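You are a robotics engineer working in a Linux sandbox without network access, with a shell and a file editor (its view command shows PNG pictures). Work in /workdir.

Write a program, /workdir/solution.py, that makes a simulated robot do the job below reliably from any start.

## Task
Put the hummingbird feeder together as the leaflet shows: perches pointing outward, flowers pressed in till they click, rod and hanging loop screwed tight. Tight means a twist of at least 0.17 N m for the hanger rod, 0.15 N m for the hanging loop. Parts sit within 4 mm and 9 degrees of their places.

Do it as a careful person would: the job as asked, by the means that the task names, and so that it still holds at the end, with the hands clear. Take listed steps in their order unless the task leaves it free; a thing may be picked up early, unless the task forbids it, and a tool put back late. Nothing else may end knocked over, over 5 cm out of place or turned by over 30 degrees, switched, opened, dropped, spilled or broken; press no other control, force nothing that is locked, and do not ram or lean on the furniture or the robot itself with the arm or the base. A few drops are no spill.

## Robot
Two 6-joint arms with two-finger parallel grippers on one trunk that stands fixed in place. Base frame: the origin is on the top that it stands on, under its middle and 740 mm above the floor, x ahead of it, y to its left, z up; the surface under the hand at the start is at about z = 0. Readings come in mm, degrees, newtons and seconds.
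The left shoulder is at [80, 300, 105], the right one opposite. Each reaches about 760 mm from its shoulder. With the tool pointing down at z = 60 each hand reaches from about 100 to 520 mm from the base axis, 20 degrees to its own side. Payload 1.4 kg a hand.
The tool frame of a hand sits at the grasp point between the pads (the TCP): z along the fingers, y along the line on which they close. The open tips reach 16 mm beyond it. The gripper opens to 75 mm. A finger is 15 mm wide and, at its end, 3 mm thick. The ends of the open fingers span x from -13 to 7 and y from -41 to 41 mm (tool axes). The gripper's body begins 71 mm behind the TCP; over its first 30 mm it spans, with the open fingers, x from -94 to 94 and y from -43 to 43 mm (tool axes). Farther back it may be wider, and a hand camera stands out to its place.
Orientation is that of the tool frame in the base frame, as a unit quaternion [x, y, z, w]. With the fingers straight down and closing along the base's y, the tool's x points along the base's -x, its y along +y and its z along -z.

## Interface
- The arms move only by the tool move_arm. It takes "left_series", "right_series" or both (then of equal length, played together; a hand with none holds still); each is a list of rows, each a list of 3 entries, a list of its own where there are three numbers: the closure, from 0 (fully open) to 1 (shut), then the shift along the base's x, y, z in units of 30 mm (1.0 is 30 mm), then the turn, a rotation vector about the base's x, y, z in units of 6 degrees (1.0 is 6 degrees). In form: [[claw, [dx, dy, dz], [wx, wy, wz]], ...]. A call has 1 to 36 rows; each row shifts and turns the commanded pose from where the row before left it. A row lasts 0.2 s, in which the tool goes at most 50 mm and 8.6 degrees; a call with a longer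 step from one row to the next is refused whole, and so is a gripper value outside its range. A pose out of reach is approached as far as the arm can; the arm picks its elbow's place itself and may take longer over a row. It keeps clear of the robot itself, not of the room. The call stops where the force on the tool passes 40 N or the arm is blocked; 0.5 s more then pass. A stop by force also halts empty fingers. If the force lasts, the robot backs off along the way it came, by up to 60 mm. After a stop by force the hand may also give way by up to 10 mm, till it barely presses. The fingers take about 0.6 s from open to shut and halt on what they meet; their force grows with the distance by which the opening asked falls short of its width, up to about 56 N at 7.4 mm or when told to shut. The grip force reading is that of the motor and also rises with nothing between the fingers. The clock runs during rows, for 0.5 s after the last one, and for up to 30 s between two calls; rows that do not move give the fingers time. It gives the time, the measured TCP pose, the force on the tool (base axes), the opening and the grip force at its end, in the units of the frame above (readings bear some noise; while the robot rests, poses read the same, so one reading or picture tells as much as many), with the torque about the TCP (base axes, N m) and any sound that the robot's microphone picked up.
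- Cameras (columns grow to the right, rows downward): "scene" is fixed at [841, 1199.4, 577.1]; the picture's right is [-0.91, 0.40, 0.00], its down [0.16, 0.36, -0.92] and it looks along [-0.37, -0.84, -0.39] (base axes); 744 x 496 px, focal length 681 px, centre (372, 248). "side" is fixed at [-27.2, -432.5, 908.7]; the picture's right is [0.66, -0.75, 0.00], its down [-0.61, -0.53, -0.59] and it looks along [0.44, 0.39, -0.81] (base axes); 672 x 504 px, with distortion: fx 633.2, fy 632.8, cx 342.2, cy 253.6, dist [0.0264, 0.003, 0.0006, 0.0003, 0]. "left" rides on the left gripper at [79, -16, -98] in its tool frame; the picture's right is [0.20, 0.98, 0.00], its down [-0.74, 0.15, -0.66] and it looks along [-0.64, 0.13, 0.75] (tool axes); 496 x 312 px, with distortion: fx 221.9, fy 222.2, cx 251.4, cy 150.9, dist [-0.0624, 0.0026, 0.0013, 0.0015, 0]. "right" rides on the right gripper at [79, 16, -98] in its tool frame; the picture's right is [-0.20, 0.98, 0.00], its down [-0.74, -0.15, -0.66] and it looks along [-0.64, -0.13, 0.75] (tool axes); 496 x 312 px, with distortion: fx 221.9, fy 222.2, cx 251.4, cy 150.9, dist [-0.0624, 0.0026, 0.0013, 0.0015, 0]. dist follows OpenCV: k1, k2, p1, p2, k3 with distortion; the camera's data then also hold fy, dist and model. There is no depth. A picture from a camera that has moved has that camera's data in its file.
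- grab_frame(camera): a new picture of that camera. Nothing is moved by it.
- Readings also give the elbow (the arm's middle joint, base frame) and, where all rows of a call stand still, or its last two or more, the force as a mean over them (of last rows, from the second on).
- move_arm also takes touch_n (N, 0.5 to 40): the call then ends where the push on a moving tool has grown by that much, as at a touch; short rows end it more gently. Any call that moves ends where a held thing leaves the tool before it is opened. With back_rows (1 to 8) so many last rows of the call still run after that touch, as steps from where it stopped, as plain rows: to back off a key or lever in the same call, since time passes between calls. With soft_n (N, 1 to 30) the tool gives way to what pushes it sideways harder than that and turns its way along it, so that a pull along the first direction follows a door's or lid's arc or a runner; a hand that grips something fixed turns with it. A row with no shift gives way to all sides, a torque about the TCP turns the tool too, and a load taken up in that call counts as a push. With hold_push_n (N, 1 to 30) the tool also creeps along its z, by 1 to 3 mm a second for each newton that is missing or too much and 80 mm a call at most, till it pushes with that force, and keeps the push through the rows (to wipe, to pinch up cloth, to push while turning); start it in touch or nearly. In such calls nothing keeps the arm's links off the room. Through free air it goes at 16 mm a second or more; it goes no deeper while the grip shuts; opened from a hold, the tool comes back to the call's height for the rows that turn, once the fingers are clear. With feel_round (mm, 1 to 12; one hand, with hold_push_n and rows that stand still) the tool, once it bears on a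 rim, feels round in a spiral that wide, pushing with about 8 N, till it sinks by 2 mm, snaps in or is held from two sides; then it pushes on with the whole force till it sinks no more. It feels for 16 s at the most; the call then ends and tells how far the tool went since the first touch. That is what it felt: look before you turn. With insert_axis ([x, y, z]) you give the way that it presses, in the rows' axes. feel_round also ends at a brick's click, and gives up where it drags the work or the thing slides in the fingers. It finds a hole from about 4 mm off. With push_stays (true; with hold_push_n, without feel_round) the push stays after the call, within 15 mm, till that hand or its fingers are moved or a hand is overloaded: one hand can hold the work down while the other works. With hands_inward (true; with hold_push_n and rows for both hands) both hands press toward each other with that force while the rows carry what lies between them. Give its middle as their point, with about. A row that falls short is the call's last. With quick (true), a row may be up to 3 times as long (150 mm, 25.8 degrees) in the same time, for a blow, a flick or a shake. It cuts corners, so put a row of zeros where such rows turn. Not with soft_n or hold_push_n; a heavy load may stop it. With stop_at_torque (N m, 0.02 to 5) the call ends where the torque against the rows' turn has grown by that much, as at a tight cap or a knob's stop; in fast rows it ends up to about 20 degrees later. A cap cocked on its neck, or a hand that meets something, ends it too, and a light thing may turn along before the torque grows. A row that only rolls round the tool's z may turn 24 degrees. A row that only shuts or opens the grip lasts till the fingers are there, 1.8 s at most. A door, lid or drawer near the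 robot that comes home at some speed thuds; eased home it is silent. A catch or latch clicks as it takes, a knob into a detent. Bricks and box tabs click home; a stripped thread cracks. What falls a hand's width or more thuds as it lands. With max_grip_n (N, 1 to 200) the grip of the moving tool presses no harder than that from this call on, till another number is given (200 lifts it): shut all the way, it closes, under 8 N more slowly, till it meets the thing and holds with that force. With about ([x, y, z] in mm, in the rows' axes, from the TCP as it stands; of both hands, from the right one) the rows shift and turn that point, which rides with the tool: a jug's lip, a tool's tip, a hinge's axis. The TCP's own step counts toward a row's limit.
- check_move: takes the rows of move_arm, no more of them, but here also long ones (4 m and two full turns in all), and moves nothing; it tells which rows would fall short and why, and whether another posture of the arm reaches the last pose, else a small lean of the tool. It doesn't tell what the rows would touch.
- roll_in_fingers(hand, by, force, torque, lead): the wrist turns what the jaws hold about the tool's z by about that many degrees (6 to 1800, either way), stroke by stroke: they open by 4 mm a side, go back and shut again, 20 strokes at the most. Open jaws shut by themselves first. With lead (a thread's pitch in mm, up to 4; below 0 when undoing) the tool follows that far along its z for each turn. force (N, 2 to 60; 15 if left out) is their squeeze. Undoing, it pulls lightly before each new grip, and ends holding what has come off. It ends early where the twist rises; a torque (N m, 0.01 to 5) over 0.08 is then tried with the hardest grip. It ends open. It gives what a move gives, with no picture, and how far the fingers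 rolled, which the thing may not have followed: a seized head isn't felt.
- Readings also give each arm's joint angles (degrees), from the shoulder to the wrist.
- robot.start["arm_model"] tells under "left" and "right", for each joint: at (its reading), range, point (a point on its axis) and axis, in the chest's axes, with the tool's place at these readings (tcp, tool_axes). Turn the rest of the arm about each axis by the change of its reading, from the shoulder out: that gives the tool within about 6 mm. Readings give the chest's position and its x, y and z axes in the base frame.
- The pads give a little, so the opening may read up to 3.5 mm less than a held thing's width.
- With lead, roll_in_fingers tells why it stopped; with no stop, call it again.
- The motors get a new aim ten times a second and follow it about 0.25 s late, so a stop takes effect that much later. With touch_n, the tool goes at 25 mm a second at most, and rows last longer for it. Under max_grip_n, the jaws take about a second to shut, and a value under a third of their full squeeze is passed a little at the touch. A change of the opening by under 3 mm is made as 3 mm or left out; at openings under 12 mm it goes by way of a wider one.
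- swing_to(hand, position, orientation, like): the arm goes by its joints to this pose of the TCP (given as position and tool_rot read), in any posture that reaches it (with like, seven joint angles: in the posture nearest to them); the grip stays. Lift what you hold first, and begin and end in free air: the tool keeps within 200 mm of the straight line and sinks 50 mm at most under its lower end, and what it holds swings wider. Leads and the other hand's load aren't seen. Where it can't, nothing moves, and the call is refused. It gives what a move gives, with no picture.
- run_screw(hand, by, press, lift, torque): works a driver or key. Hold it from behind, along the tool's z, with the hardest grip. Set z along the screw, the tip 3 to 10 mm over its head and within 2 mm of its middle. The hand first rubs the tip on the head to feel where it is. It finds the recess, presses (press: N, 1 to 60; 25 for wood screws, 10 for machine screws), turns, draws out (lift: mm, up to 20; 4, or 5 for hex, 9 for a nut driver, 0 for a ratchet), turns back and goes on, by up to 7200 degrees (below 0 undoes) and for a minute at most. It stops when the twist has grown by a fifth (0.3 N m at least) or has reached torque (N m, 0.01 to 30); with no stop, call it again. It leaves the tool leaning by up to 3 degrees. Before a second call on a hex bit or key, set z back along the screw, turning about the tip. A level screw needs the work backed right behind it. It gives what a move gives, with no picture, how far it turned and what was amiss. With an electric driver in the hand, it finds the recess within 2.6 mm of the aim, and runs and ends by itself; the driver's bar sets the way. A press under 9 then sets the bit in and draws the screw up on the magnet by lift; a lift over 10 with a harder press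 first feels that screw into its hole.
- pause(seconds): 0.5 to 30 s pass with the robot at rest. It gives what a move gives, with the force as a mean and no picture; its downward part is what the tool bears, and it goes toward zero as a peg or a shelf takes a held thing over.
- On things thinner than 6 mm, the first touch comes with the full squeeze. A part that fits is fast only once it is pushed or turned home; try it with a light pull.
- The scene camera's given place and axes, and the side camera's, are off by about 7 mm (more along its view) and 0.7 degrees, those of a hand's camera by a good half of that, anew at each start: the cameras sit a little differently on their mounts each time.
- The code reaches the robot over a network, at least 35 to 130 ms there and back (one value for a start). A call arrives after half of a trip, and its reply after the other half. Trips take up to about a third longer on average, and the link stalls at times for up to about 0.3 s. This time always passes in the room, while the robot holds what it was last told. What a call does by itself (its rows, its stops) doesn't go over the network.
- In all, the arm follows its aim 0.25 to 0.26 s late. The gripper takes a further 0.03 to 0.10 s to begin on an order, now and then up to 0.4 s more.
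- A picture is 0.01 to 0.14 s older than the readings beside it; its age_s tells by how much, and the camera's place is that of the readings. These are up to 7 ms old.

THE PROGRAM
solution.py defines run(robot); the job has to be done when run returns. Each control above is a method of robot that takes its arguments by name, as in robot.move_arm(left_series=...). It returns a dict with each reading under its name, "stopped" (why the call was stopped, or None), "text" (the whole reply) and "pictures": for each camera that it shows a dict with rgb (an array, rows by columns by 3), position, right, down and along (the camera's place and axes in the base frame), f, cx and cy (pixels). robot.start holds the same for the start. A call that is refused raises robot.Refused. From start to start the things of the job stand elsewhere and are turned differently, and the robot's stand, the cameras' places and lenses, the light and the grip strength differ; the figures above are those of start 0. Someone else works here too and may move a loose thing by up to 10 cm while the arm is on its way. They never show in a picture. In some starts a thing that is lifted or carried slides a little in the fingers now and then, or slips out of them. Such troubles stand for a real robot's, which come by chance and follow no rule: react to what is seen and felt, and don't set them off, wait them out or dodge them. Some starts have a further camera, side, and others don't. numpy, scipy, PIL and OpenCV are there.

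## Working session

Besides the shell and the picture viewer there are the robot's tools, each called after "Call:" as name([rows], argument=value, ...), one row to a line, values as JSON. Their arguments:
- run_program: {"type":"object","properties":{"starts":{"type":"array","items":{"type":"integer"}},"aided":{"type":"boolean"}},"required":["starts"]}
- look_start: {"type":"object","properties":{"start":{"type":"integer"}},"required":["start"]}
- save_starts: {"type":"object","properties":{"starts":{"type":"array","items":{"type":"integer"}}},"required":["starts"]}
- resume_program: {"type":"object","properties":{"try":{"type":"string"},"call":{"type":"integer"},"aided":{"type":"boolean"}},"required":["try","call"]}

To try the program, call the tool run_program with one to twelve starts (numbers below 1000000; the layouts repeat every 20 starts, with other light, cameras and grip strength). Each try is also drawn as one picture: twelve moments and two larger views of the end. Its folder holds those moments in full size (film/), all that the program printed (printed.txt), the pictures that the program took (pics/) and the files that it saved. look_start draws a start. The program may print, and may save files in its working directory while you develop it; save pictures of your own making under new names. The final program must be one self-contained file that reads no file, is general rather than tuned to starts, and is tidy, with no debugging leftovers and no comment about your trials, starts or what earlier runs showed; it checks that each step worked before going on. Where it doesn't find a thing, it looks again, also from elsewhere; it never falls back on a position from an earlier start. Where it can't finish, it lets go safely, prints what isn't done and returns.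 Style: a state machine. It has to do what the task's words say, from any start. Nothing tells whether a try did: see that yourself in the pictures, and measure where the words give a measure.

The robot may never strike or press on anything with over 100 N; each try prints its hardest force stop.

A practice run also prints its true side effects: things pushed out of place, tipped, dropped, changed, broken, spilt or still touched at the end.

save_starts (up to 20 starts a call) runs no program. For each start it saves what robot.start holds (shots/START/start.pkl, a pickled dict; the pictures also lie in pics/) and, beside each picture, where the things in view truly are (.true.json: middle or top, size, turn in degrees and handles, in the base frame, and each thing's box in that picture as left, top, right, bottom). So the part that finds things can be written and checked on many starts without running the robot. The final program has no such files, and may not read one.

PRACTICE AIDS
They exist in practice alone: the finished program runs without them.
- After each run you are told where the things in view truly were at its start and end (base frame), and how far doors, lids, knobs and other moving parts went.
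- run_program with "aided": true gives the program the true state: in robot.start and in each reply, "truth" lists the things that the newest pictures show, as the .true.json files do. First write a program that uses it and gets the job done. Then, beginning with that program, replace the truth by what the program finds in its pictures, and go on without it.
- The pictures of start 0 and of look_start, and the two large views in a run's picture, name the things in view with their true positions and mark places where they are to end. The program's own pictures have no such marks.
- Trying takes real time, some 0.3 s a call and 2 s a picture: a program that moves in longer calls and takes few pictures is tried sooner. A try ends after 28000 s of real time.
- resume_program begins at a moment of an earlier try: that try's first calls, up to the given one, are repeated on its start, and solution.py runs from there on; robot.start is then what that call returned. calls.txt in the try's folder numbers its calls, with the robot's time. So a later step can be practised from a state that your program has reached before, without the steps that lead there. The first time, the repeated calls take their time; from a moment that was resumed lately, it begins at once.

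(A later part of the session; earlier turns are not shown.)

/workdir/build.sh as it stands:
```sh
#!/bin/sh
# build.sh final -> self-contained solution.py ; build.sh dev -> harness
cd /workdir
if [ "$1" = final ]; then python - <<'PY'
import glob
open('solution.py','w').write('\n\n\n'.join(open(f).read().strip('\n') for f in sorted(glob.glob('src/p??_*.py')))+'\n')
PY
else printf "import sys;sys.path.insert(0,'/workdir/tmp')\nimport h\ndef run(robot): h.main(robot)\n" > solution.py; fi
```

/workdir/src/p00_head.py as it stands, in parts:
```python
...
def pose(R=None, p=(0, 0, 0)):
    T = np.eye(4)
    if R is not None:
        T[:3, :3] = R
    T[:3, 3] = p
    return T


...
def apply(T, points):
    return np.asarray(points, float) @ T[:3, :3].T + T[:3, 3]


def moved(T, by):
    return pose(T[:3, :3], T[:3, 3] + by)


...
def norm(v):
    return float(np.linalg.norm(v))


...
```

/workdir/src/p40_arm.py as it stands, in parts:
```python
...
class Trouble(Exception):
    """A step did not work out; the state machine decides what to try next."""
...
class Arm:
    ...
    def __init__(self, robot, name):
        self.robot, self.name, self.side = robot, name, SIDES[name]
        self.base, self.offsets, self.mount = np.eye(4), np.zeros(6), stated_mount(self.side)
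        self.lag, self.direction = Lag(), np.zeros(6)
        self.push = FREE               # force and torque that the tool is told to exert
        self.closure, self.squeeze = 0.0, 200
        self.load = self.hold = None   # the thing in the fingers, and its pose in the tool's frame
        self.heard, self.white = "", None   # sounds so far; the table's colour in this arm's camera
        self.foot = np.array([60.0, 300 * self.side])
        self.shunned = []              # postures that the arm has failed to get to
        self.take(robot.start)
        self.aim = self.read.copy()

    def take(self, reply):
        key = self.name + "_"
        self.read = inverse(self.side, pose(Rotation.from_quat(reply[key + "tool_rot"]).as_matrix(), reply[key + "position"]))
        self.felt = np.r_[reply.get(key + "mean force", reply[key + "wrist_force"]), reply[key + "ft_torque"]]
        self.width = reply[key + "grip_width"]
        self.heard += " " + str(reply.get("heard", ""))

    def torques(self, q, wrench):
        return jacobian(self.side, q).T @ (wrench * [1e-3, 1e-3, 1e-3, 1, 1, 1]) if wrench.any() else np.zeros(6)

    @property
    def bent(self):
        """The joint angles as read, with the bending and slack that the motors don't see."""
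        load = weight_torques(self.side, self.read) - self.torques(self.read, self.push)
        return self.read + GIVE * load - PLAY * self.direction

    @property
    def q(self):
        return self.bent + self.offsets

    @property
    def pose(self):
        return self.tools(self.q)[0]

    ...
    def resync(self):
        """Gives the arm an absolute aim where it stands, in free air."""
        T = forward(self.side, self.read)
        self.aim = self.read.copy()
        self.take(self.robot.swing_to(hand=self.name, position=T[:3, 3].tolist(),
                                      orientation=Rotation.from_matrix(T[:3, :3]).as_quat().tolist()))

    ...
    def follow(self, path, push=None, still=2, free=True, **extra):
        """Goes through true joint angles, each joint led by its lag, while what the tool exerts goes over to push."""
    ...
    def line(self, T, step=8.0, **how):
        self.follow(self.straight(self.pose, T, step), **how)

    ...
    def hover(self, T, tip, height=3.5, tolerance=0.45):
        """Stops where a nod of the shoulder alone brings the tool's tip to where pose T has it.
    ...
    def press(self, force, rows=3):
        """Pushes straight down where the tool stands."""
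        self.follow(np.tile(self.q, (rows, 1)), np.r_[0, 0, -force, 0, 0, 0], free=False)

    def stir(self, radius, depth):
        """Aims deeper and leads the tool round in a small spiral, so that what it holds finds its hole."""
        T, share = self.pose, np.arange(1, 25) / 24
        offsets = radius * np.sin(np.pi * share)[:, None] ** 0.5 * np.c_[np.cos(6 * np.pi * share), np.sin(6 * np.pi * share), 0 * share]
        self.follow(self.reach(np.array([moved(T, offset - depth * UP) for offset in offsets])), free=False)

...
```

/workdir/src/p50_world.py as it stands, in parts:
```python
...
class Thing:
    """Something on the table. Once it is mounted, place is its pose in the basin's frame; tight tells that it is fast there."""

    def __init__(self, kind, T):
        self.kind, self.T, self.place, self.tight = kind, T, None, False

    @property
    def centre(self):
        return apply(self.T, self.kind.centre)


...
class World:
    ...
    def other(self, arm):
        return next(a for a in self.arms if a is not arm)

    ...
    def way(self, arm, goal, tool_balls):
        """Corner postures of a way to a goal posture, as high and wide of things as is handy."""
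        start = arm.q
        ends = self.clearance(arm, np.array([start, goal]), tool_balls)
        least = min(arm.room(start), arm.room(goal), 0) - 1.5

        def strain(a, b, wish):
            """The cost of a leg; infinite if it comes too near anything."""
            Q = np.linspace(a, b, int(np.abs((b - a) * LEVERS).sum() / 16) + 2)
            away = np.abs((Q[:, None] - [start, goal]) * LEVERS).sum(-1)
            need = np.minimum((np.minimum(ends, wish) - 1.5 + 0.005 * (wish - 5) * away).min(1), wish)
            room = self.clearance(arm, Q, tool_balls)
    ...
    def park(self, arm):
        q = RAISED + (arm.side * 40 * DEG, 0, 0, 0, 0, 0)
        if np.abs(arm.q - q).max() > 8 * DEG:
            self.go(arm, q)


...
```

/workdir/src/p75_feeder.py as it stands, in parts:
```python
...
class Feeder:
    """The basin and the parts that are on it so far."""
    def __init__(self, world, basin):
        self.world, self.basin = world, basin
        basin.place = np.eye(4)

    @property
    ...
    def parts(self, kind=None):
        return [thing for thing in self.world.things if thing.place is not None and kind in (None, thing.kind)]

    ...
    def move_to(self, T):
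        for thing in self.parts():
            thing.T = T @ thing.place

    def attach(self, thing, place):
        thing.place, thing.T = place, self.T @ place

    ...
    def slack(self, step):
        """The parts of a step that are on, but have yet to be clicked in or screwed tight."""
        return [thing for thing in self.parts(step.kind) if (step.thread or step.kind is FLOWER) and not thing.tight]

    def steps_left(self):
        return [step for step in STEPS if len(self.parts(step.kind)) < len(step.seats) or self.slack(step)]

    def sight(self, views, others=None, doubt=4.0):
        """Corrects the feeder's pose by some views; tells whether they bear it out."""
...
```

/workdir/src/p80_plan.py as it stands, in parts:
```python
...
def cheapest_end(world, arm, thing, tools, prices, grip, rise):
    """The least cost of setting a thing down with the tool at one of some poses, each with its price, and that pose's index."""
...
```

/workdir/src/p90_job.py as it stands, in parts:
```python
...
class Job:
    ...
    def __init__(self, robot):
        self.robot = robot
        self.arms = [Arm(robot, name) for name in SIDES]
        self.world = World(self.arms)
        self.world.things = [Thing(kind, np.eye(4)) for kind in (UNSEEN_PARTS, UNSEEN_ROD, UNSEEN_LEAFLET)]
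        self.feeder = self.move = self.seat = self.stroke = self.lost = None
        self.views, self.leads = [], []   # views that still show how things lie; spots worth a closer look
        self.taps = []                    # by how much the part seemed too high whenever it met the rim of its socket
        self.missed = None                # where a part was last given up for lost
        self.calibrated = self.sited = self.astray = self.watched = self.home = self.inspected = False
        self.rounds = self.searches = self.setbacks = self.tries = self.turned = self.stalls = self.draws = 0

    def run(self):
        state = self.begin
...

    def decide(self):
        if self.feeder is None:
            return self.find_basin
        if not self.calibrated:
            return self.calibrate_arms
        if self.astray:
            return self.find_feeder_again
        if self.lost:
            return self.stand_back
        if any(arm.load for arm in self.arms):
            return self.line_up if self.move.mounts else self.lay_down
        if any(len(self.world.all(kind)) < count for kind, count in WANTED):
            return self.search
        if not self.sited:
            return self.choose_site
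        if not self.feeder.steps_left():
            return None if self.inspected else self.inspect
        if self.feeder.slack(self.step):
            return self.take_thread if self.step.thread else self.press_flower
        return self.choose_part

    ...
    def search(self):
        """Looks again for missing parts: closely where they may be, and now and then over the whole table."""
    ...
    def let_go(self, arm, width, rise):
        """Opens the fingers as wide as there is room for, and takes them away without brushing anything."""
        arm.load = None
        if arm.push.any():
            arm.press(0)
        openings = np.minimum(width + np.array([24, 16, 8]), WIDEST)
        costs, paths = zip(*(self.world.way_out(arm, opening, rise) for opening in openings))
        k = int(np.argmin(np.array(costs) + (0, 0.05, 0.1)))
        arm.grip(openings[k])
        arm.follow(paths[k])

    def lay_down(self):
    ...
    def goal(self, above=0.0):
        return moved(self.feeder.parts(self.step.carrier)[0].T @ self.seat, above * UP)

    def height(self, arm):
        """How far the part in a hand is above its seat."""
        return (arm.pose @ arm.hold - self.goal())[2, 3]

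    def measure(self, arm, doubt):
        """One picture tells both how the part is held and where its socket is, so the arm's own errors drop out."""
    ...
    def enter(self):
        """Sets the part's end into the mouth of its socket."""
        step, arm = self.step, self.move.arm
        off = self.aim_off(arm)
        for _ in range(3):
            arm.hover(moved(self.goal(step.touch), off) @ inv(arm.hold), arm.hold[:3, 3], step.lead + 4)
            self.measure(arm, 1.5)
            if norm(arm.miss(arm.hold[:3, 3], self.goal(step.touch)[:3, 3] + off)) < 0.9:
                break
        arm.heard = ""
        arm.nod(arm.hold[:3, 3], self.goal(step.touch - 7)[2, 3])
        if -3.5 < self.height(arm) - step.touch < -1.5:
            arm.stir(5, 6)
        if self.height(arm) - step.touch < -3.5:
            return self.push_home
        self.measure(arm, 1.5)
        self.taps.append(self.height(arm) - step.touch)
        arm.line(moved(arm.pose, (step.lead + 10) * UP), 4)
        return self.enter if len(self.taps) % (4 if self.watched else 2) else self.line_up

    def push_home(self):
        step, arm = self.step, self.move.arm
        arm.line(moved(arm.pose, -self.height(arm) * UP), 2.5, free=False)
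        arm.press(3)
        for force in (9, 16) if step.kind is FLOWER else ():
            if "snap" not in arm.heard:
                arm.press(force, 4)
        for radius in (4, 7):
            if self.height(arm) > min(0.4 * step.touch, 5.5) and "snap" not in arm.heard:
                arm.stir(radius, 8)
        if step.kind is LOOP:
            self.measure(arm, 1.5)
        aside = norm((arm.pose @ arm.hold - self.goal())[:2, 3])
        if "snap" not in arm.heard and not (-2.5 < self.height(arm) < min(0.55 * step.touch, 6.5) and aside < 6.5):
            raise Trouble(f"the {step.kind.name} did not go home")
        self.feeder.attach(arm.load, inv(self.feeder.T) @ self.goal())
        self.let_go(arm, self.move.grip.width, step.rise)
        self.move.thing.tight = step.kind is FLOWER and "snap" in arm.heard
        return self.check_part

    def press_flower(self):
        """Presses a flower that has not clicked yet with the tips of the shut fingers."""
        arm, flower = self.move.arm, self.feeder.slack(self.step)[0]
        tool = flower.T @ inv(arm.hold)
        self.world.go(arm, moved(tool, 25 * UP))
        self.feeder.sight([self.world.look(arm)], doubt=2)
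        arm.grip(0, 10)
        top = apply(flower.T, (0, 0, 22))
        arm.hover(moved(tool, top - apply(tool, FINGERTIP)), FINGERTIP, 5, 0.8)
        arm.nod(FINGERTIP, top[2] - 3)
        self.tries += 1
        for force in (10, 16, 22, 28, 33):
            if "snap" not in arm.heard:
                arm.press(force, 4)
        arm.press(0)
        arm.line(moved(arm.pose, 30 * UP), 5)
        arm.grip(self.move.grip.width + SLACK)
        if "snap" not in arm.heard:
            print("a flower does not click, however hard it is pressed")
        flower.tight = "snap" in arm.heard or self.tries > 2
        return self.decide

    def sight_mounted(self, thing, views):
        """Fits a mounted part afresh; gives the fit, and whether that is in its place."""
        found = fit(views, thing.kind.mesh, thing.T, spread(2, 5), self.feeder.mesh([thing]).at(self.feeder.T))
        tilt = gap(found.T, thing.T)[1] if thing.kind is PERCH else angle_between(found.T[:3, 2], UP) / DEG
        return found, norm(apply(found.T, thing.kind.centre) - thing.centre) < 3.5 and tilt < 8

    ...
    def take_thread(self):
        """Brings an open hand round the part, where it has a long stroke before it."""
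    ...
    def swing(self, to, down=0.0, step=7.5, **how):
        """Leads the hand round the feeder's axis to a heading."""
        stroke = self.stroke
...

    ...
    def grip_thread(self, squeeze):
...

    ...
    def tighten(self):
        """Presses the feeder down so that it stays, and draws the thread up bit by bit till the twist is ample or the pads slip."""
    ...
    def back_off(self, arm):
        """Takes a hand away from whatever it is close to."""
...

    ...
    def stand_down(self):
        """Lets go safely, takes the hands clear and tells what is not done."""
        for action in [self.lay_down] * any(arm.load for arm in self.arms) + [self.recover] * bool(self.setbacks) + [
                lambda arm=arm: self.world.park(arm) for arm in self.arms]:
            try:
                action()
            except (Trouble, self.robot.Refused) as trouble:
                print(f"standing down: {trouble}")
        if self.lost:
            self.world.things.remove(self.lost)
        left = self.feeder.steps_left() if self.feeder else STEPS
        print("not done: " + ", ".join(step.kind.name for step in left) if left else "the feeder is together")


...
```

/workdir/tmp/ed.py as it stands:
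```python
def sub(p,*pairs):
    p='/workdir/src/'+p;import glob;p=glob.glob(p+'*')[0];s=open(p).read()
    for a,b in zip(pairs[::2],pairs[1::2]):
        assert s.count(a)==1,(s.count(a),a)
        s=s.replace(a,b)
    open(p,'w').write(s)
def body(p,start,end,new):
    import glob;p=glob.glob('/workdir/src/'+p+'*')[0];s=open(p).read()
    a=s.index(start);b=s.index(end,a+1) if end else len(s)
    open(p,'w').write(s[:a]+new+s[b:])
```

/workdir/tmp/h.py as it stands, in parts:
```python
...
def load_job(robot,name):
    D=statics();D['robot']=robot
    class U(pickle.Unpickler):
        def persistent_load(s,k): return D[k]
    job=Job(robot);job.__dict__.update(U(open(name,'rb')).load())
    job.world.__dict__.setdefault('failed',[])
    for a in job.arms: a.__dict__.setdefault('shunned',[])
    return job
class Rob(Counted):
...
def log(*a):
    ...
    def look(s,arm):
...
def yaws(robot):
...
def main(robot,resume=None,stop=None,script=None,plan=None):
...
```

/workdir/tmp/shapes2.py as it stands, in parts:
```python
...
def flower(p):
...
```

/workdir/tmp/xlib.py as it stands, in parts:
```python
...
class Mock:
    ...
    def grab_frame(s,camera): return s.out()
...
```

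```bash
cd /workdir/tmp && cat > e_pop.py <<'EOF'
from ed import *
sub('p40','''        self.heard, self.white = "", None   # sounds so far; the table's colour in this arm's camera
''','''        self.clicks = 0                # snaps of flowers going home that its replies have told of, less pops of flowers coming out
        self.white = None              # the table's colour in this arm's camera
''',
'''        self.width = reply[key + "grip_width"]
        self.heard += " " + str(reply.get("heard", ""))
''','''        self.width = reply[key + "grip_width"]
        self.listen(reply)

    def listen(self, reply):
        heard = str(reply.get("heard", ""))
        self.clicks += heard.count("snap") - heard.count("pop")
''',
'''        self.heard += " " + str(reply.get("heard", ""))
        view''','''        self.listen(reply)
        view''')
sub('p50','''        start = arm.q
        ends = self.clearance''','''        if np.isnan(goal).any():
            raise Trouble(f"the {arm.name} arm does not reach that far")
        start = arm.q
        ends = self.clearance''',
'''place is its pose in the basin's frame; tight tells that it is fast there.''','''place is its pose in the basin's frame; tight tells that it is screwed fast there.''')
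sub('p75','''        self.world, self.basin = world, basin
''','''        self.world, self.basin = world, basin
        self.unclicked = 0   # how many of the flowers on it are not fast
''','''        """The parts of a step that are on, but have yet to be clicked in or screwed tight."""
        return [thing for thing in self.parts(step.kind) if (step.thread or step.kind is FLOWER) and not thing.tight]
''','''        """Whether a part of a step is on, but has yet to be clicked in or screwed tight."""
        if step.kind is FLOWER:
            return self.unclicked > 0
        return step.thread is not None and not all(thing.tight for thing in self.parts(step.kind))
''')
sub('p90','''        self.missed = None                # where a part was last given up for lost
''','''        self.missed = None                # where a part was last given up for lost
        self.mute = 0                     # flowers that would not click, however they were pressed
''',
'''    def decide(self):
''','''    @property
    def clicks(self):
        return sum(arm.clicks for arm in self.arms)

    def decide(self):
''',
'''            return self.choose_site
''','''            return self.choose_site
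        self.feeder.unclicked = len(self.feeder.parts(FLOWER)) - self.clicks - self.mute
''',
'''        """Opens the fingers as wide as there is room for, and takes them away without brushing anything."""
        arm.load = None
        if arm.push.any():
            arm.press(0)
''','''        """Opens the fingers as wide as there is room for, and takes them away without brushing anything.

        A flower is pushed lightly till they are open, or the arm would pull it out as it springs back."""
        if arm.push.any():
            arm.press(5 * (arm.load.kind is FLOWER))
        arm.load = None
''',
'''        arm.follow(paths[k])
''','''        arm.follow(paths[k], FREE)
''',
'''        arm.heard = ""
''','')
body('p90','    def push_home(self):','    def sight_mounted(','''    def push_home(self):
        step, arm, clicks = self.step, self.move.arm, self.clicks
        arm.line(moved(arm.pose, -self.height(arm) * UP), 2.5, free=False)
        arm.press(3)
        for force in (9, 16) if step.kind is FLOWER else ():
            if self.clicks <= clicks:
                arm.press(force, 4)
        for radius in (4, 7):
            if self.height(arm) > min(0.4 * step.touch, 5.5) and self.clicks <= clicks:
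                arm.stir(radius, 8)
        if step.kind is LOOP:
            self.measure(arm, 1.5)
        aside = norm((arm.pose @ arm.hold - self.goal())[:2, 3])
        if self.clicks <= clicks and not (-2.5 < self.height(arm) < min(0.55 * step.touch, 6.5) and aside < 6.5):
            raise Trouble(f"the {step.kind.name} did not go home")
        self.feeder.attach(arm.load, inv(self.feeder.T) @ self.goal())
        self.let_go(arm, self.move.grip.width, step.rise)
        return self.check_part

    def press_flower(self):
        """While a click is missing, the flowers are pressed in turn with the tips of the shut fingers, the newest one first."""
        world, grip, clicks = self.world, FIRM_GRIPS[FLOWER][0], self.clicks
        flowers = sorted(self.feeder.parts(FLOWER), key=lambda flower: flower is not self.move.thing)
        if self.tries > 2 * len(flowers):
            self.mute, self.tries = self.mute + 1, 0
            return self.decide
        flower, self.tries = flowers[self.tries % len(flowers)], self.tries + 1
        tools = moved(flower.T, 2 * UP) @ grip.tools
        ways = [(*cheapest_end(world, arm, flower, tools, np.array([sum(gap(T, arm.pose)) / 100 for T in tools]), grip, 25), arm) for arm in self.arms]
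        _, k, arm = min(ways, key=lambda way: way[0])
        if k is None:
            raise Trouble("no hand gets at the flower")
        world.park(world.other(arm))
        arm.grip(grip.width + 8)
        world.go(arm, moved(tools[k], 25 * UP))
        self.feeder.sight([world.look(arm)], doubt=2)
        arm.grip(0, 10)
        top = apply(flower.T, (0, 0, 22))
        arm.hover(moved(tools[k], top - apply(tools[k], FINGERTIP)), FINGERTIP, 5, 0.8)
        arm.nod(FINGERTIP, top[2] - 3)
        for force in (10, 16, 22, 28, 33):
            if self.clicks <= clicks:
                arm.press(force, 4)
        arm.press(0)
        arm.line(moved(arm.pose, 30 * UP), 5)
        arm.grip(grip.width + 8)
        self.tries *= self.clicks <= clicks
        return self.decide

''')
sub('p90','''        left = self.feeder.steps_left() if self.feeder else STEPS
        print("not done: " + ", ".join(step.kind.name for step in left) if left else "the feeder is together")
''','''        left = [step.kind.name for step in (self.feeder.steps_left() if self.feeder else STEPS)] + ["a flower has not clicked"] * self.mute
        print("not done: " + ", ".join(left) if left else "the feeder is together")
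''')
EOF
python e_pop.py; grep -n "heard" ../src/p*.py; grep -n "heard" h.py x_flower.py | cut -c1-120
```

```text
../src/p40_arm.py:63:        heard = str(reply.get("heard", ""))
../src/p40_arm.py:64:        self.clicks += heard.count("snap") - heard.count("pop")
h.py:39:            if s.last.get('heard'): log('  heard',s.last['heard'])
x_flower.py:21:    arm.grip(0,10);w.go(arm,moved(tool,25*UP));arm.heard=''
x_flower.py:24:        arm.press(f,4);r=robot.grab_frame(camera='right');print(f,arm.heard.split(),apply(arm.pose,FINGER
```

```bash
cd /workdir/tmp && cat > e_pop2.py <<'EOF'
from ed import *
sub('p90','''        if self.tries > 2 * len(flowers):
            self.mute, self.tries = self.mute + 1, 0
            return self.decide
        flower, self.tries = flowers[self.tries % len(flowers)], self.tries + 1
''','''        if self.presses > 2 * len(flowers):
            self.mute, self.presses = self.mute + 1, 0
            return self.decide
        flower, self.presses = flowers[self.presses % len(flowers)], self.presses + 1
''','''        self.tries *= self.clicks <= clicks
''','''        if self.clicks > clicks:
            self.presses = 0
''','self.setbacks = self.tries = self.turned = self.stalls = self.draws = 0\n\n    def run','self.setbacks = self.tries = self.presses = self.turned = self.stalls = self.draws = 0\n\n    def run')
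EOF
python e_pop2.py; cat > x_flower.py <<'EOF'
import h
from h import *
def script(job,robot):
    job.mute=job.presses=0;job.arms[0].clicks,job.arms[1].clicks=3,0;job.feeder.unclicked=0
    for a in job.arms: a.take(robot.start);a.aim=a.read.copy();a.resync()
    T=robot.grab_frame(camera='scene')['truth']
    b=[t for t in T if 'basin' in t['name']][0]
    job.feeder.move_to(pose(rz(b['yaw']*DEG),(*b['centre'][:2],0)))
    Feeder.sight=lambda *a,**k:True
    job.inspected=True;Job.begin=lambda s:s.decide
    job.run()
EOF
cat > ../solution.py <<EOF
import sys;sys.path.insert(0,'/workdir/tmp')
import h,x_flower
def run(robot): h.main(robot,resume=('058_start43',820,'inspect'),script=x_flower.script)
EOF
```

```text
(no output)
```

Call:
resume_program(try="061_start303", call=872, aided=true)

```text
start 303: the program ran to its end; ended at 1936 s after 50 calls; force stops 0; side effects: none; picture: runs/067_start303/film.png
truly, at the start (base frame, mm): feeder basin middle [417.0, -127.0, 34.0], turned 173.0 degrees; feeder cover middle [297.0, -401.0, 10.0], turned 176.0 degrees; bird perch middle [156.0, 252.0, 6.0], turned -139.0 degrees; bird perch middle [172.0, 192.0, 6.0], turned 65.0 degrees; bird perch middle [333.0, 72.0, 14.0], turned -18.0 degrees; bird perch middle [224.0, -67.0, 6.0], turned 135.0 degrees; ant moat middle [529.0, -478.0, 10.0], turned 34.0 degrees; feeding flower middle [475.0, 303.0, 11.0], turned -72.0 degrees; feeding flower middle [465.0, 161.0, 11.0], turned 39.0 degrees; feeding flower middle [463.0, 59.0, 11.0], turned 14.0 degrees; feeding flower middle [217.0, 37.0, 11.0], turned -5.0 degrees; hanger rod middle [470.0, -310.0, 66.0], turned -90.0 degrees; hanging loop middle [248.0, -168.0, 8.0], turned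 -12.0 degrees; leaflet middle [669.0, -3.0, 133.0], turned -94.0 degrees
truly, at the end (base frame, mm): feeder basin middle [341.0, -37.0, 34.0], turned 128.0 degrees; feeder cover middle [340.0, -37.0, 44.0], turned -142.0 degrees; bird perch middle [279.0, 41.0, 24.0], turned 128.0 degrees; bird perch middle [262.0, -99.0, 24.0], turned -142.0 degrees; bird perch middle [403.0, -116.0, 24.0], turned -52.0 degrees; bird perch middle [420.0, 24.0, 24.0], turned 38.0 degrees; ant moat middle [341.0, -38.0, 139.0], turned 85.0 degrees; feeding flower middle [300.0, -68.0, 40.0], turned -166.0 degrees; feeding flower middle [379.0, -7.0, 40.0], turned 23.0 degrees; feeding flower middle [371.0, -77.0, 40.0], turned 8.0 degrees; feeding flower middle [309.0, 2.0, 40.0], turned -7.0 degrees; hanger rod middle [341.0, -37.0, 107.0], turned -73.0 degrees; hanging loop middle [341.0, -37.0, 174.0], turned 49.0 degrees
the feeder is together
```

```bash
cd /workdir && cat $(ls -d runs/067*)/log.txt | cut -c1-130; python - <<'EOF'
import glob,re
for f in sorted(glob.glob('runs/05[89]*/log.txt')+glob.glob('runs/060*/log.txt')):
    out=[];prev=None;state='';mz=[]
    for l in open(f):
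        if not l.startswith(' '): state=l.split()[0] if l.split() else '';mz=[]
        m=re.search(r'Mz (-?[\d.]+)',l)
        if m: mz.append(float(m[1]))
        if 'STOP' in l and state=='tighten': mz.append(9)
        m=re.search(r'rod-basin (\d+) loop-rod (-?\d+)',l)
        if m:
            cur=(int(m[1]),int(m[2]))
            if state=='tighten' and prev: out.append('%s d_rod %d d_loop %s Mz %.2f'%('loop' if cur[1]>=0 and any('rod' in o for o in out) and prevkind=='loop' else 'rod',(prev[0]-cur[0]+180)%360-180,(prev[1]-cur[1]+180)%360-180 if prevkind=='loop' else '-',max(mz)))
            prev=cur
        if l.startswith('  plan'): prevkind=l.split()[1]
    print(f[5:18],' | '.join(out))
EOF
```

```text
press_flower call 823 t 1826
   grip 38 -> 37.7 g 0.0
   grip 0 -> 0.0 g 20.4
   hover miss [ 0.6 -0.5] n 829 
   nod to 48.4 at 54.5 F [-2.7  2.4  3.5] 
   press 10 F [-0.9 -0.7  8.6] 
   press 16 F [-0.2 -0.1 15.1] 
   press 22 F [-0.4 -0.5 20.8] 
   press 28 F [-1.4 -0.5 25.8] 
   press 33 F [-1.   0.4 32.6] 
   press 0 F [-0.7  0.2  0.6] 
   line err [ 2.  -0.4 -0.9] F [-0.4 -0.2 -2. ] 
   grip 38 -> 38.0 g 0.0
press_flower call 838 t 1859
   grip 38 -> 38.0 g 0.0
   grip 0 -> 0.0 g 2.9
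   hover miss [-0.1  0.2] n 845 
   nod to 48.4 at 52.6 F [-4.   2.8  3.1] 
   press 10 F [-0.3 -0.7  9.3] 
   press 16 F [-1.6 -0.9 16. ] 
   press 22 F [-1.6 -0.6 22.8] 
   press 28 F [-1.  -0.8 27.4] 
   press 33 F [ 0.  -0.3 33.7] 
   press 0 F [-1.1  1.   1. ] 
   line err [ 0.7 -0.1 -0.1] F [-0.1  0.2 -1.7] 
   grip 38 -> 38.0 g 0.1
press_flower call 854 t 1895
   grip 38 -> 37.7 g 0.0
   grip 0 -> 0.0 g 41.6
   hover miss [-0.1  0. ] n 862 
   nod to 48.4 at 52.1 F [-2.7 -1.8  2.6] 
   press 10 F [-1.3 -0.4  8.7] 
   press 16 F [ 0.   1.  13.7] 
  heard snap
   press 22 F [-0.7  0.3 21.2] 
   press 0 F [-0.8 -0.3  0.8] 
   line err [ 0.3  0.5 -0.2] F [-0.   0.1 -1.7] 
   grip 38 -> 38.0 g 0.1
end call 870 t 1936 cpu 2 wall 129 mem 247
058_start125/ rod d_rod 30 d_loop - Mz 0.08 | rod d_rod 29 d_loop - Mz 0.07 | rod d_rod 13 d_loop - Mz 0.48 | loop d_rod 12 d_loop 21 Mz 0.49
058_start43/l rod d_rod 10 d_loop - Mz 0.46 | loop d_rod 14 d_loop 19 Mz 0.46
058_start47/l rod d_rod 16 d_loop - Mz 0.41 | loop d_rod 10 d_loop 13 Mz 0.46
058_start60/l rod d_rod 15 d_loop - Mz 0.43 | loop d_rod 11 d_loop 20 Mz 0.48
058_start78/l rod d_rod 10 d_loop - Mz 0.46 | loop d_rod 11 d_loop 16 Mz 0.47
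058_start85/l rod d_rod 12 d_loop - Mz 0.46 | loop d_rod 12 d_loop 19 Mz 0.54
059_start201/ rod d_rod 11 d_loop - Mz 0.46 | loop d_rod 14 d_loop 20 Mz 0.49
059_start202/ 
059_start204/ 
059_start206/ 
059_start208/ rod d_rod 13 d_loop - Mz 0.50 | loop d_rod 10 d_loop 17 Mz 0.48
059_start209/ rod d_rod 11 d_loop - Mz 0.49 | loop d_rod 11 d_loop 16 Mz 0.45
059_start210/ rod d_rod 14 d_loop - Mz 0.57 | loop d_rod 8 d_loop 14 Mz 0.49
059_start211/ rod d_rod 30 d_loop - Mz 0.08 | rod d_rod 29 d_loop - Mz 0.08 | rod d_rod 30 d_loop - Mz 0.08 | rod d_rod 30 d_loop - Mz 0.07 | rod d_rod 15 d_loop - Mz 0.54 | loop d_rod 11 d_loop 23 Mz 0.49
059_start212/ 
059_start213/ rod d_rod 12 d_loop - Mz 0.49 | loop d_rod 11 d_loop 21 Mz 0.48
059_start214/ rod d_rod 9 d_loop - Mz 0.49 | loop d_rod 9 d_loop 15 Mz 9.00
059_start215/ 
060_start222/ rod d_rod 11 d_loop - Mz 0.46 | loop d_rod 9 d_loop 13 Mz 0.35
060_start224/ rod d_rod 10 d_loop - Mz 0.47 | loop d_rod 13 d_loop 20 Mz 0.48
060_start226/ rod d_rod 9 d_loop - Mz 0.48 | loop d_rod 12 d_loop 16 Mz 0.48
060_start231/ rod d_rod 14 d_loop - Mz 0.50 | loop d_rod 8 d_loop 13 Mz 0.35
060_start232/ rod d_rod 12 d_loop - Mz 0.51 | loop d_rod 12 d_loop 19 Mz 0.46
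060_start235/ rod d_rod 9 d_loop - Mz 0.45 | loop d_rod 11 d_loop 20 Mz 0.51
```

```bash
cd /workdir; ls runs/060_start222/st | grep -i "tighten\|inspect"; awk '/^tighten/{c++} c==1' runs/060_start222/log.txt | head -16 | cut -c1-130; grep -B14 -m1 "^tighten" runs/060_start222/log.txt | cut -c1-150; cat > tmp/x_twist.py <<'EOF'
import h
from h import *
def script(job,robot):
    def ang():
        robot.grab_frame(camera='scene');return yaws(robot)
    def P(*a): log('X',*a)
    P('at stall',ang())
    job.tighten();P('after tighten',ang())
    job.feeder.parts(ROD)[0].tight=False;job.home=True
    def draw(steps,press=10):
        job.take_thread();stroke=job.stroke;arm=stroke.arm
        mid=(stroke.first+stroke.last)/2+20*DEG
        s=np.sign(steps[0]);job.swing(mid-s*6*DEG,still=0);job.swing(mid)
        P('open hand',arm.felt[5]);job.grip_thread(200);arm.press(press);P('gripped',arm.felt[5],ang())
        at=mid
        for d in steps:
            at+=d*DEG;job.swing(at,step=2,free=False,still=0);m=arm.felt[5];P('%.0f hand %.0f Mz %.2f'%((at-mid)/DEG,(stroke.now()-mid)/DEG,m),ang())
        arm.press(0);arm.grip(40);P('released',ang());job.back_off(arm)
    draw([3]*18);draw([-3]*26);draw([-3]*10)
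EOF
N=$(ls runs/060_start222/st | grep tighten | sort -n | head -1 | cut -d_ -f1); echo $N; cat > solution.py <<EOF
import sys;sys.path.insert(0,'/workdir/tmp')
import h,x_twist
def run(robot): h.main(robot,resume=('060_start222',$N,'tighten'),script=x_twist.script)
EOF
python - <<'EOF'
s=open('/workdir/tmp/h.py').read()
if 'clicks' not in s:
    s=s.replace("    for a in job.arms: a.__dict__.setdefault('shunned',[])\n","    for a in job.arms: a.__dict__.setdefault('shunned',[]);a.__dict__.setdefault('clicks',len(job.feeder.parts(FLOWER))*(a.side>0))\n    job.feeder.__dict__.setdefault('unclicked',0)\n")
    open('/workdir/tmp/h.py','w').write(s)
EOF
```

```text
561_tighten.pkl
682_tighten.pkl
693_inspect.pkl
tighten call 561 t 1247
   swing to 180 at 180 F [0.2 2.5 1.1] Mz -0.03 z 76.9 off [ 2.3 -2.3] r lean 17
   swing to 174 at 176 F [-0.3 -2.6 -0.8] Mz 0.03 z 77.8 off [3.1 0.4] r lean 17
   grip 0 -> 23.0 g 56.9
   press 10 F [-1.1  0.5 10.6] 
   swing to 168 at 171 F [ 1.2 -1.9  9.1] Mz 0.28 z 78.4 off [ 3.7 -0.3] r lean 17
   swing to 162 at 165 F [-0.4 -2.7  9.9] Mz 0.36 z 78.1 off [ 3.7 -0.6] r lean 17
   swing to 156 at 159 F [ 0.  -4.3  9.5] Mz 0.46 z 77.8 off [ 3.4 -1.1] r lean 17
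   press 0 F [-1.  -0.5 -0.4] 
   grip 40 -> 39.9 g 0.0
  truth [260.0, -20.0, 107.0] -51.0 0 mine [259.6 -19.8 107.8] rod-basin 275 loop-rod 328 basin 34
choose_part call 572 t 1264
  plan moat [ 457. -468.   10.] [-0.  0.  1.] right mount w 49.4 cost 1.9 tilts 22 22 to [260. -20. 129.]
approach call 572 t 1264
   grip 75 -> 74.9 g 0.1
    fit moat v[576] s 0.92 seen 257 d [-0.7  0.4  0.6  0.5 -0.8 -3. ]
  truth [260.0, -20.0, 108.0] 52.0 0 mine [259.8 -20.4 108.3] rod-basin 18 loop-rod 225 basin 34
screw call 552 t 1230
   grip 0 -> 23.0 g 35.3
   swing to 110 at 110 F [-1.3 -2.6  0. ] Mz 0.07 z 75.4 off [-1.   0.9] r lean 17
   grip 40 -> 39.9 g 0.0
   swing to 180 at 180 F [0.4 2.6 0.3] Mz -0.03 z 76.3 off [-1.5 -0. ] r lean 17
    fit asm v[557] s 0.84 seen 1870 d [ 0.3 -0.1 -0.1  0.  -0.  -0. ]
  truth [260.0, -20.0, 107.0] -15.0 0 mine [260.1 -20.5 108. ] rod-basin 311 loop-rod 292 basin 34
screw call 557 t 1241
   grip 0 -> 22.8 g 38.4
  STOP stopped in row 5 (right hand): the torque grew by the amount asked; the commanded pose is now the me ([0.1, 2.4, 1.4], [0.06, -0.02, -0.1], [68
   grip 40 -> 39.7 g 0.0
    fit asm v[561] s 0.81 seen 2128 d [-0.3  0.7 -0.2 -0.  -0.3  0.2]
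  truth [260.0, -20.0, 107.0] -40.0 0 mine [259.6 -19.8 107.8] rod-basin 286 loop-rod 317 basin 34
tighten call 561 t 1247
561
```

Call:
resume_program(try="060_start222", call=561, aided=true)

```text
start 222: the program ran to its end; ended at 1407 s after 161 calls; force stops 0; side effects: none; picture: runs/068_start222/film.png
truly, at the start (base frame, mm): feeder basin middle [208.0, -33.0, 34.0], turned 5.0 degrees; feeder cover middle [218.0, -325.0, 10.0], turned 163.0 degrees; bird perch middle [119.0, 124.0, 6.0], turned -77.0 degrees; bird perch middle [386.0, 364.0, 15.0], turned -78.0 degrees; bird perch middle [213.0, 309.0, 6.0], turned 79.0 degrees; bird perch middle [241.0, 408.0, 6.0], turned -162.0 degrees; ant moat middle [457.0, -468.0, 10.0], turned -112.0 degrees; feeding flower middle [459.0, 81.0, 11.0], turned -107.0 degrees; feeding flower middle [428.0, 306.0, 11.0], turned -18.0 degrees; feeding flower middle [424.0, -9.0, 11.0], turned -142.0 degrees; feeding flower middle [437.0, -87.0, 11.0], turned -159.0 degrees; hanger rod middle [420.0, -260.0, 66.0], turned -90.0 degrees; hanging loop middle [354.0, -272.0, 8.0], turned -83.0 degrees; leaflet middle [626.0, -65.0, 133.0], turned -88.0 degrees
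truly, at the end (base frame, mm): feeder basin middle [265.0, -18.0, 34.0], turned 29.0 degrees; feeder cover middle [265.0, -18.0, 44.0], turned -152.0 degrees; bird perch middle [313.0, -105.0, 24.0], turned -61.0 degrees; bird perch middle [177.0, -67.0, 24.0], turned -151.0 degrees; bird perch middle [353.0, 30.0, 24.0], turned 29.0 degrees; bird perch middle [216.0, 70.0, 24.0], turned 119.0 degrees; ant moat middle [457.0, -468.0, 10.0], turned -112.0 degrees; feeding flower middle [309.0, 5.0, 40.0], turned -146.0 degrees; feeding flower middle [241.0, 26.0, 40.0], turned -17.0 degrees; feeding flower middle [221.0, -42.0, 40.0], turned -146.0 degrees; feeding flower middle [288.0, -62.0, 40.0], turned -161.0 degrees; hanger rod middle [265.0, -18.0, 107.0], turned -64.0 degrees; hanging loop middle [354.0, -274.0, 7.0], turned -83.0 degrees; leaflet middle [626.0, -65.0, 133.0], turned -88.0 degrees
rod is tight, at about 0.43 N m
```

```bash
cd /workdir && grep "^X\|STOP\|heard\|Error" runs/068*/log.txt | sed 's/loop-rod [0-9-]* //' | cut -c1-110
```

```text
X at stall rod-basin 286 basin 34
X after tighten rod-basin 272 basin 34
X open hand -0.02
X gripped -0.1 rod-basin 272 basin 34
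X 3 hand 3 Mz -0.35 rod-basin 272 basin 34
X 6 hand 6 Mz -0.34 rod-basin 272 basin 34
X 9 hand 9 Mz -0.30 rod-basin 272 basin 34
X 12 hand 12 Mz -0.27 rod-basin 272 basin 34
X 15 hand 15 Mz -0.26 rod-basin 273 basin 34
X 18 hand 18 Mz -0.28 rod-basin 273 basin 34
X 21 hand 19 Mz -0.33 rod-basin 273 basin 34
X 24 hand 20 Mz -0.23 rod-basin 273 basin 34
X 27 hand 20 Mz -0.16 rod-basin 272 basin 35
X 30 hand 21 Mz -0.17 rod-basin 272 basin 35
X 33 hand 21 Mz -0.13 rod-basin 273 basin 34
X 36 hand 20 Mz -0.04 rod-basin 273 basin 34
X 39 hand 20 Mz -0.03 rod-basin 273 basin 33
X 42 hand 19 Mz -0.08 rod-basin 273 basin 32
X 45 hand 19 Mz -0.07 rod-basin 273 basin 32
X 48 hand 18 Mz -0.08 rod-basin 273 basin 31
X 51 hand 18 Mz -0.09 rod-basin 273 basin 30
X 54 hand 17 Mz -0.10 rod-basin 274 basin 29
X released rod-basin 273 basin 30
X open hand 0.06
X gripped 0.02 rod-basin 273 basin 30
X -3 hand -2 Mz 0.26 rod-basin 273 basin 30
X -6 hand -5 Mz 0.20 rod-basin 272 basin 30
X -9 hand -8 Mz 0.28 rod-basin 272 basin 30
X -12 hand -11 Mz 0.25 rod-basin 272 basin 30
X -15 hand -13 Mz 0.46 rod-basin 272 basin 30
X -18 hand -16 Mz 0.39 rod-basin 272 basin 30
X -21 hand -19 Mz 0.42 rod-basin 271 basin 30
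X -24 hand -22 Mz 0.33 rod-basin 271 basin 30
X -27 hand -25 Mz 0.29 rod-basin 271 basin 30
X -30 hand -28 Mz 0.18 rod-basin 271 basin 30
X -33 hand -31 Mz 0.36 rod-basin 271 basin 30
X -36 hand -34 Mz 0.51 rod-basin 271 basin 30
X -39 hand -36 Mz 0.50 rod-basin 271 basin 29
X -42 hand -39 Mz 0.52 rod-basin 271 basin 29
X -45 hand -42 Mz 0.49 rod-basin 271 basin 29
X -48 hand -46 Mz 0.37 rod-basin 270 basin 29
X -51 hand -49 Mz 0.33 rod-basin 270 basin 29
X -54 hand -53 Mz 0.16 rod-basin 270 basin 29
X -57 hand -56 Mz 0.22 rod-basin 270 basin 29
X -60 hand -58 Mz 0.33 rod-basin 270 basin 29
X -63 hand -61 Mz 0.46 rod-basin 270 basin 29
X -66 hand -63 Mz 0.53 rod-basin 270 basin 29
X -69 hand -66 Mz 0.47 rod-basin 269 basin 29
X -72 hand -70 Mz 0.35 rod-basin 269 basin 29
X -75 hand -73 Mz 0.33 rod-basin 269 basin 29
X -78 hand -77 Mz 0.26 rod-basin 269 basin 29
X released rod-basin 269 basin 29
X open hand 0.02
X gripped 0.02 rod-basin 269 basin 29
X -3 hand -1 Mz 0.36 rod-basin 269 basin 29
X -6 hand -4 Mz 0.31 rod-basin 268 basin 29
X -9 hand -8 Mz 0.26 rod-basin 268 basin 29
X -12 hand -11 Mz 0.20 rod-basin 268 basin 29
X -15 hand -14 Mz 0.33 rod-basin 268 basin 29
X -18 hand -16 Mz 0.31 rod-basin 268 basin 29
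X -21 hand -19 Mz 0.43 rod-basin 268 basin 29
X -24 hand -22 Mz 0.43 rod-basin 267 basin 29
X -27 hand -25 Mz 0.42 rod-basin 267 basin 29
X -30 hand -28 Mz 0.36 rod-basin 267 basin 29
X released rod-basin 267 basin 29
```

```bash
cd /workdir; ./build.sh dev; cp -r src tmp/src_bak_069
```

```text
(no output)
```

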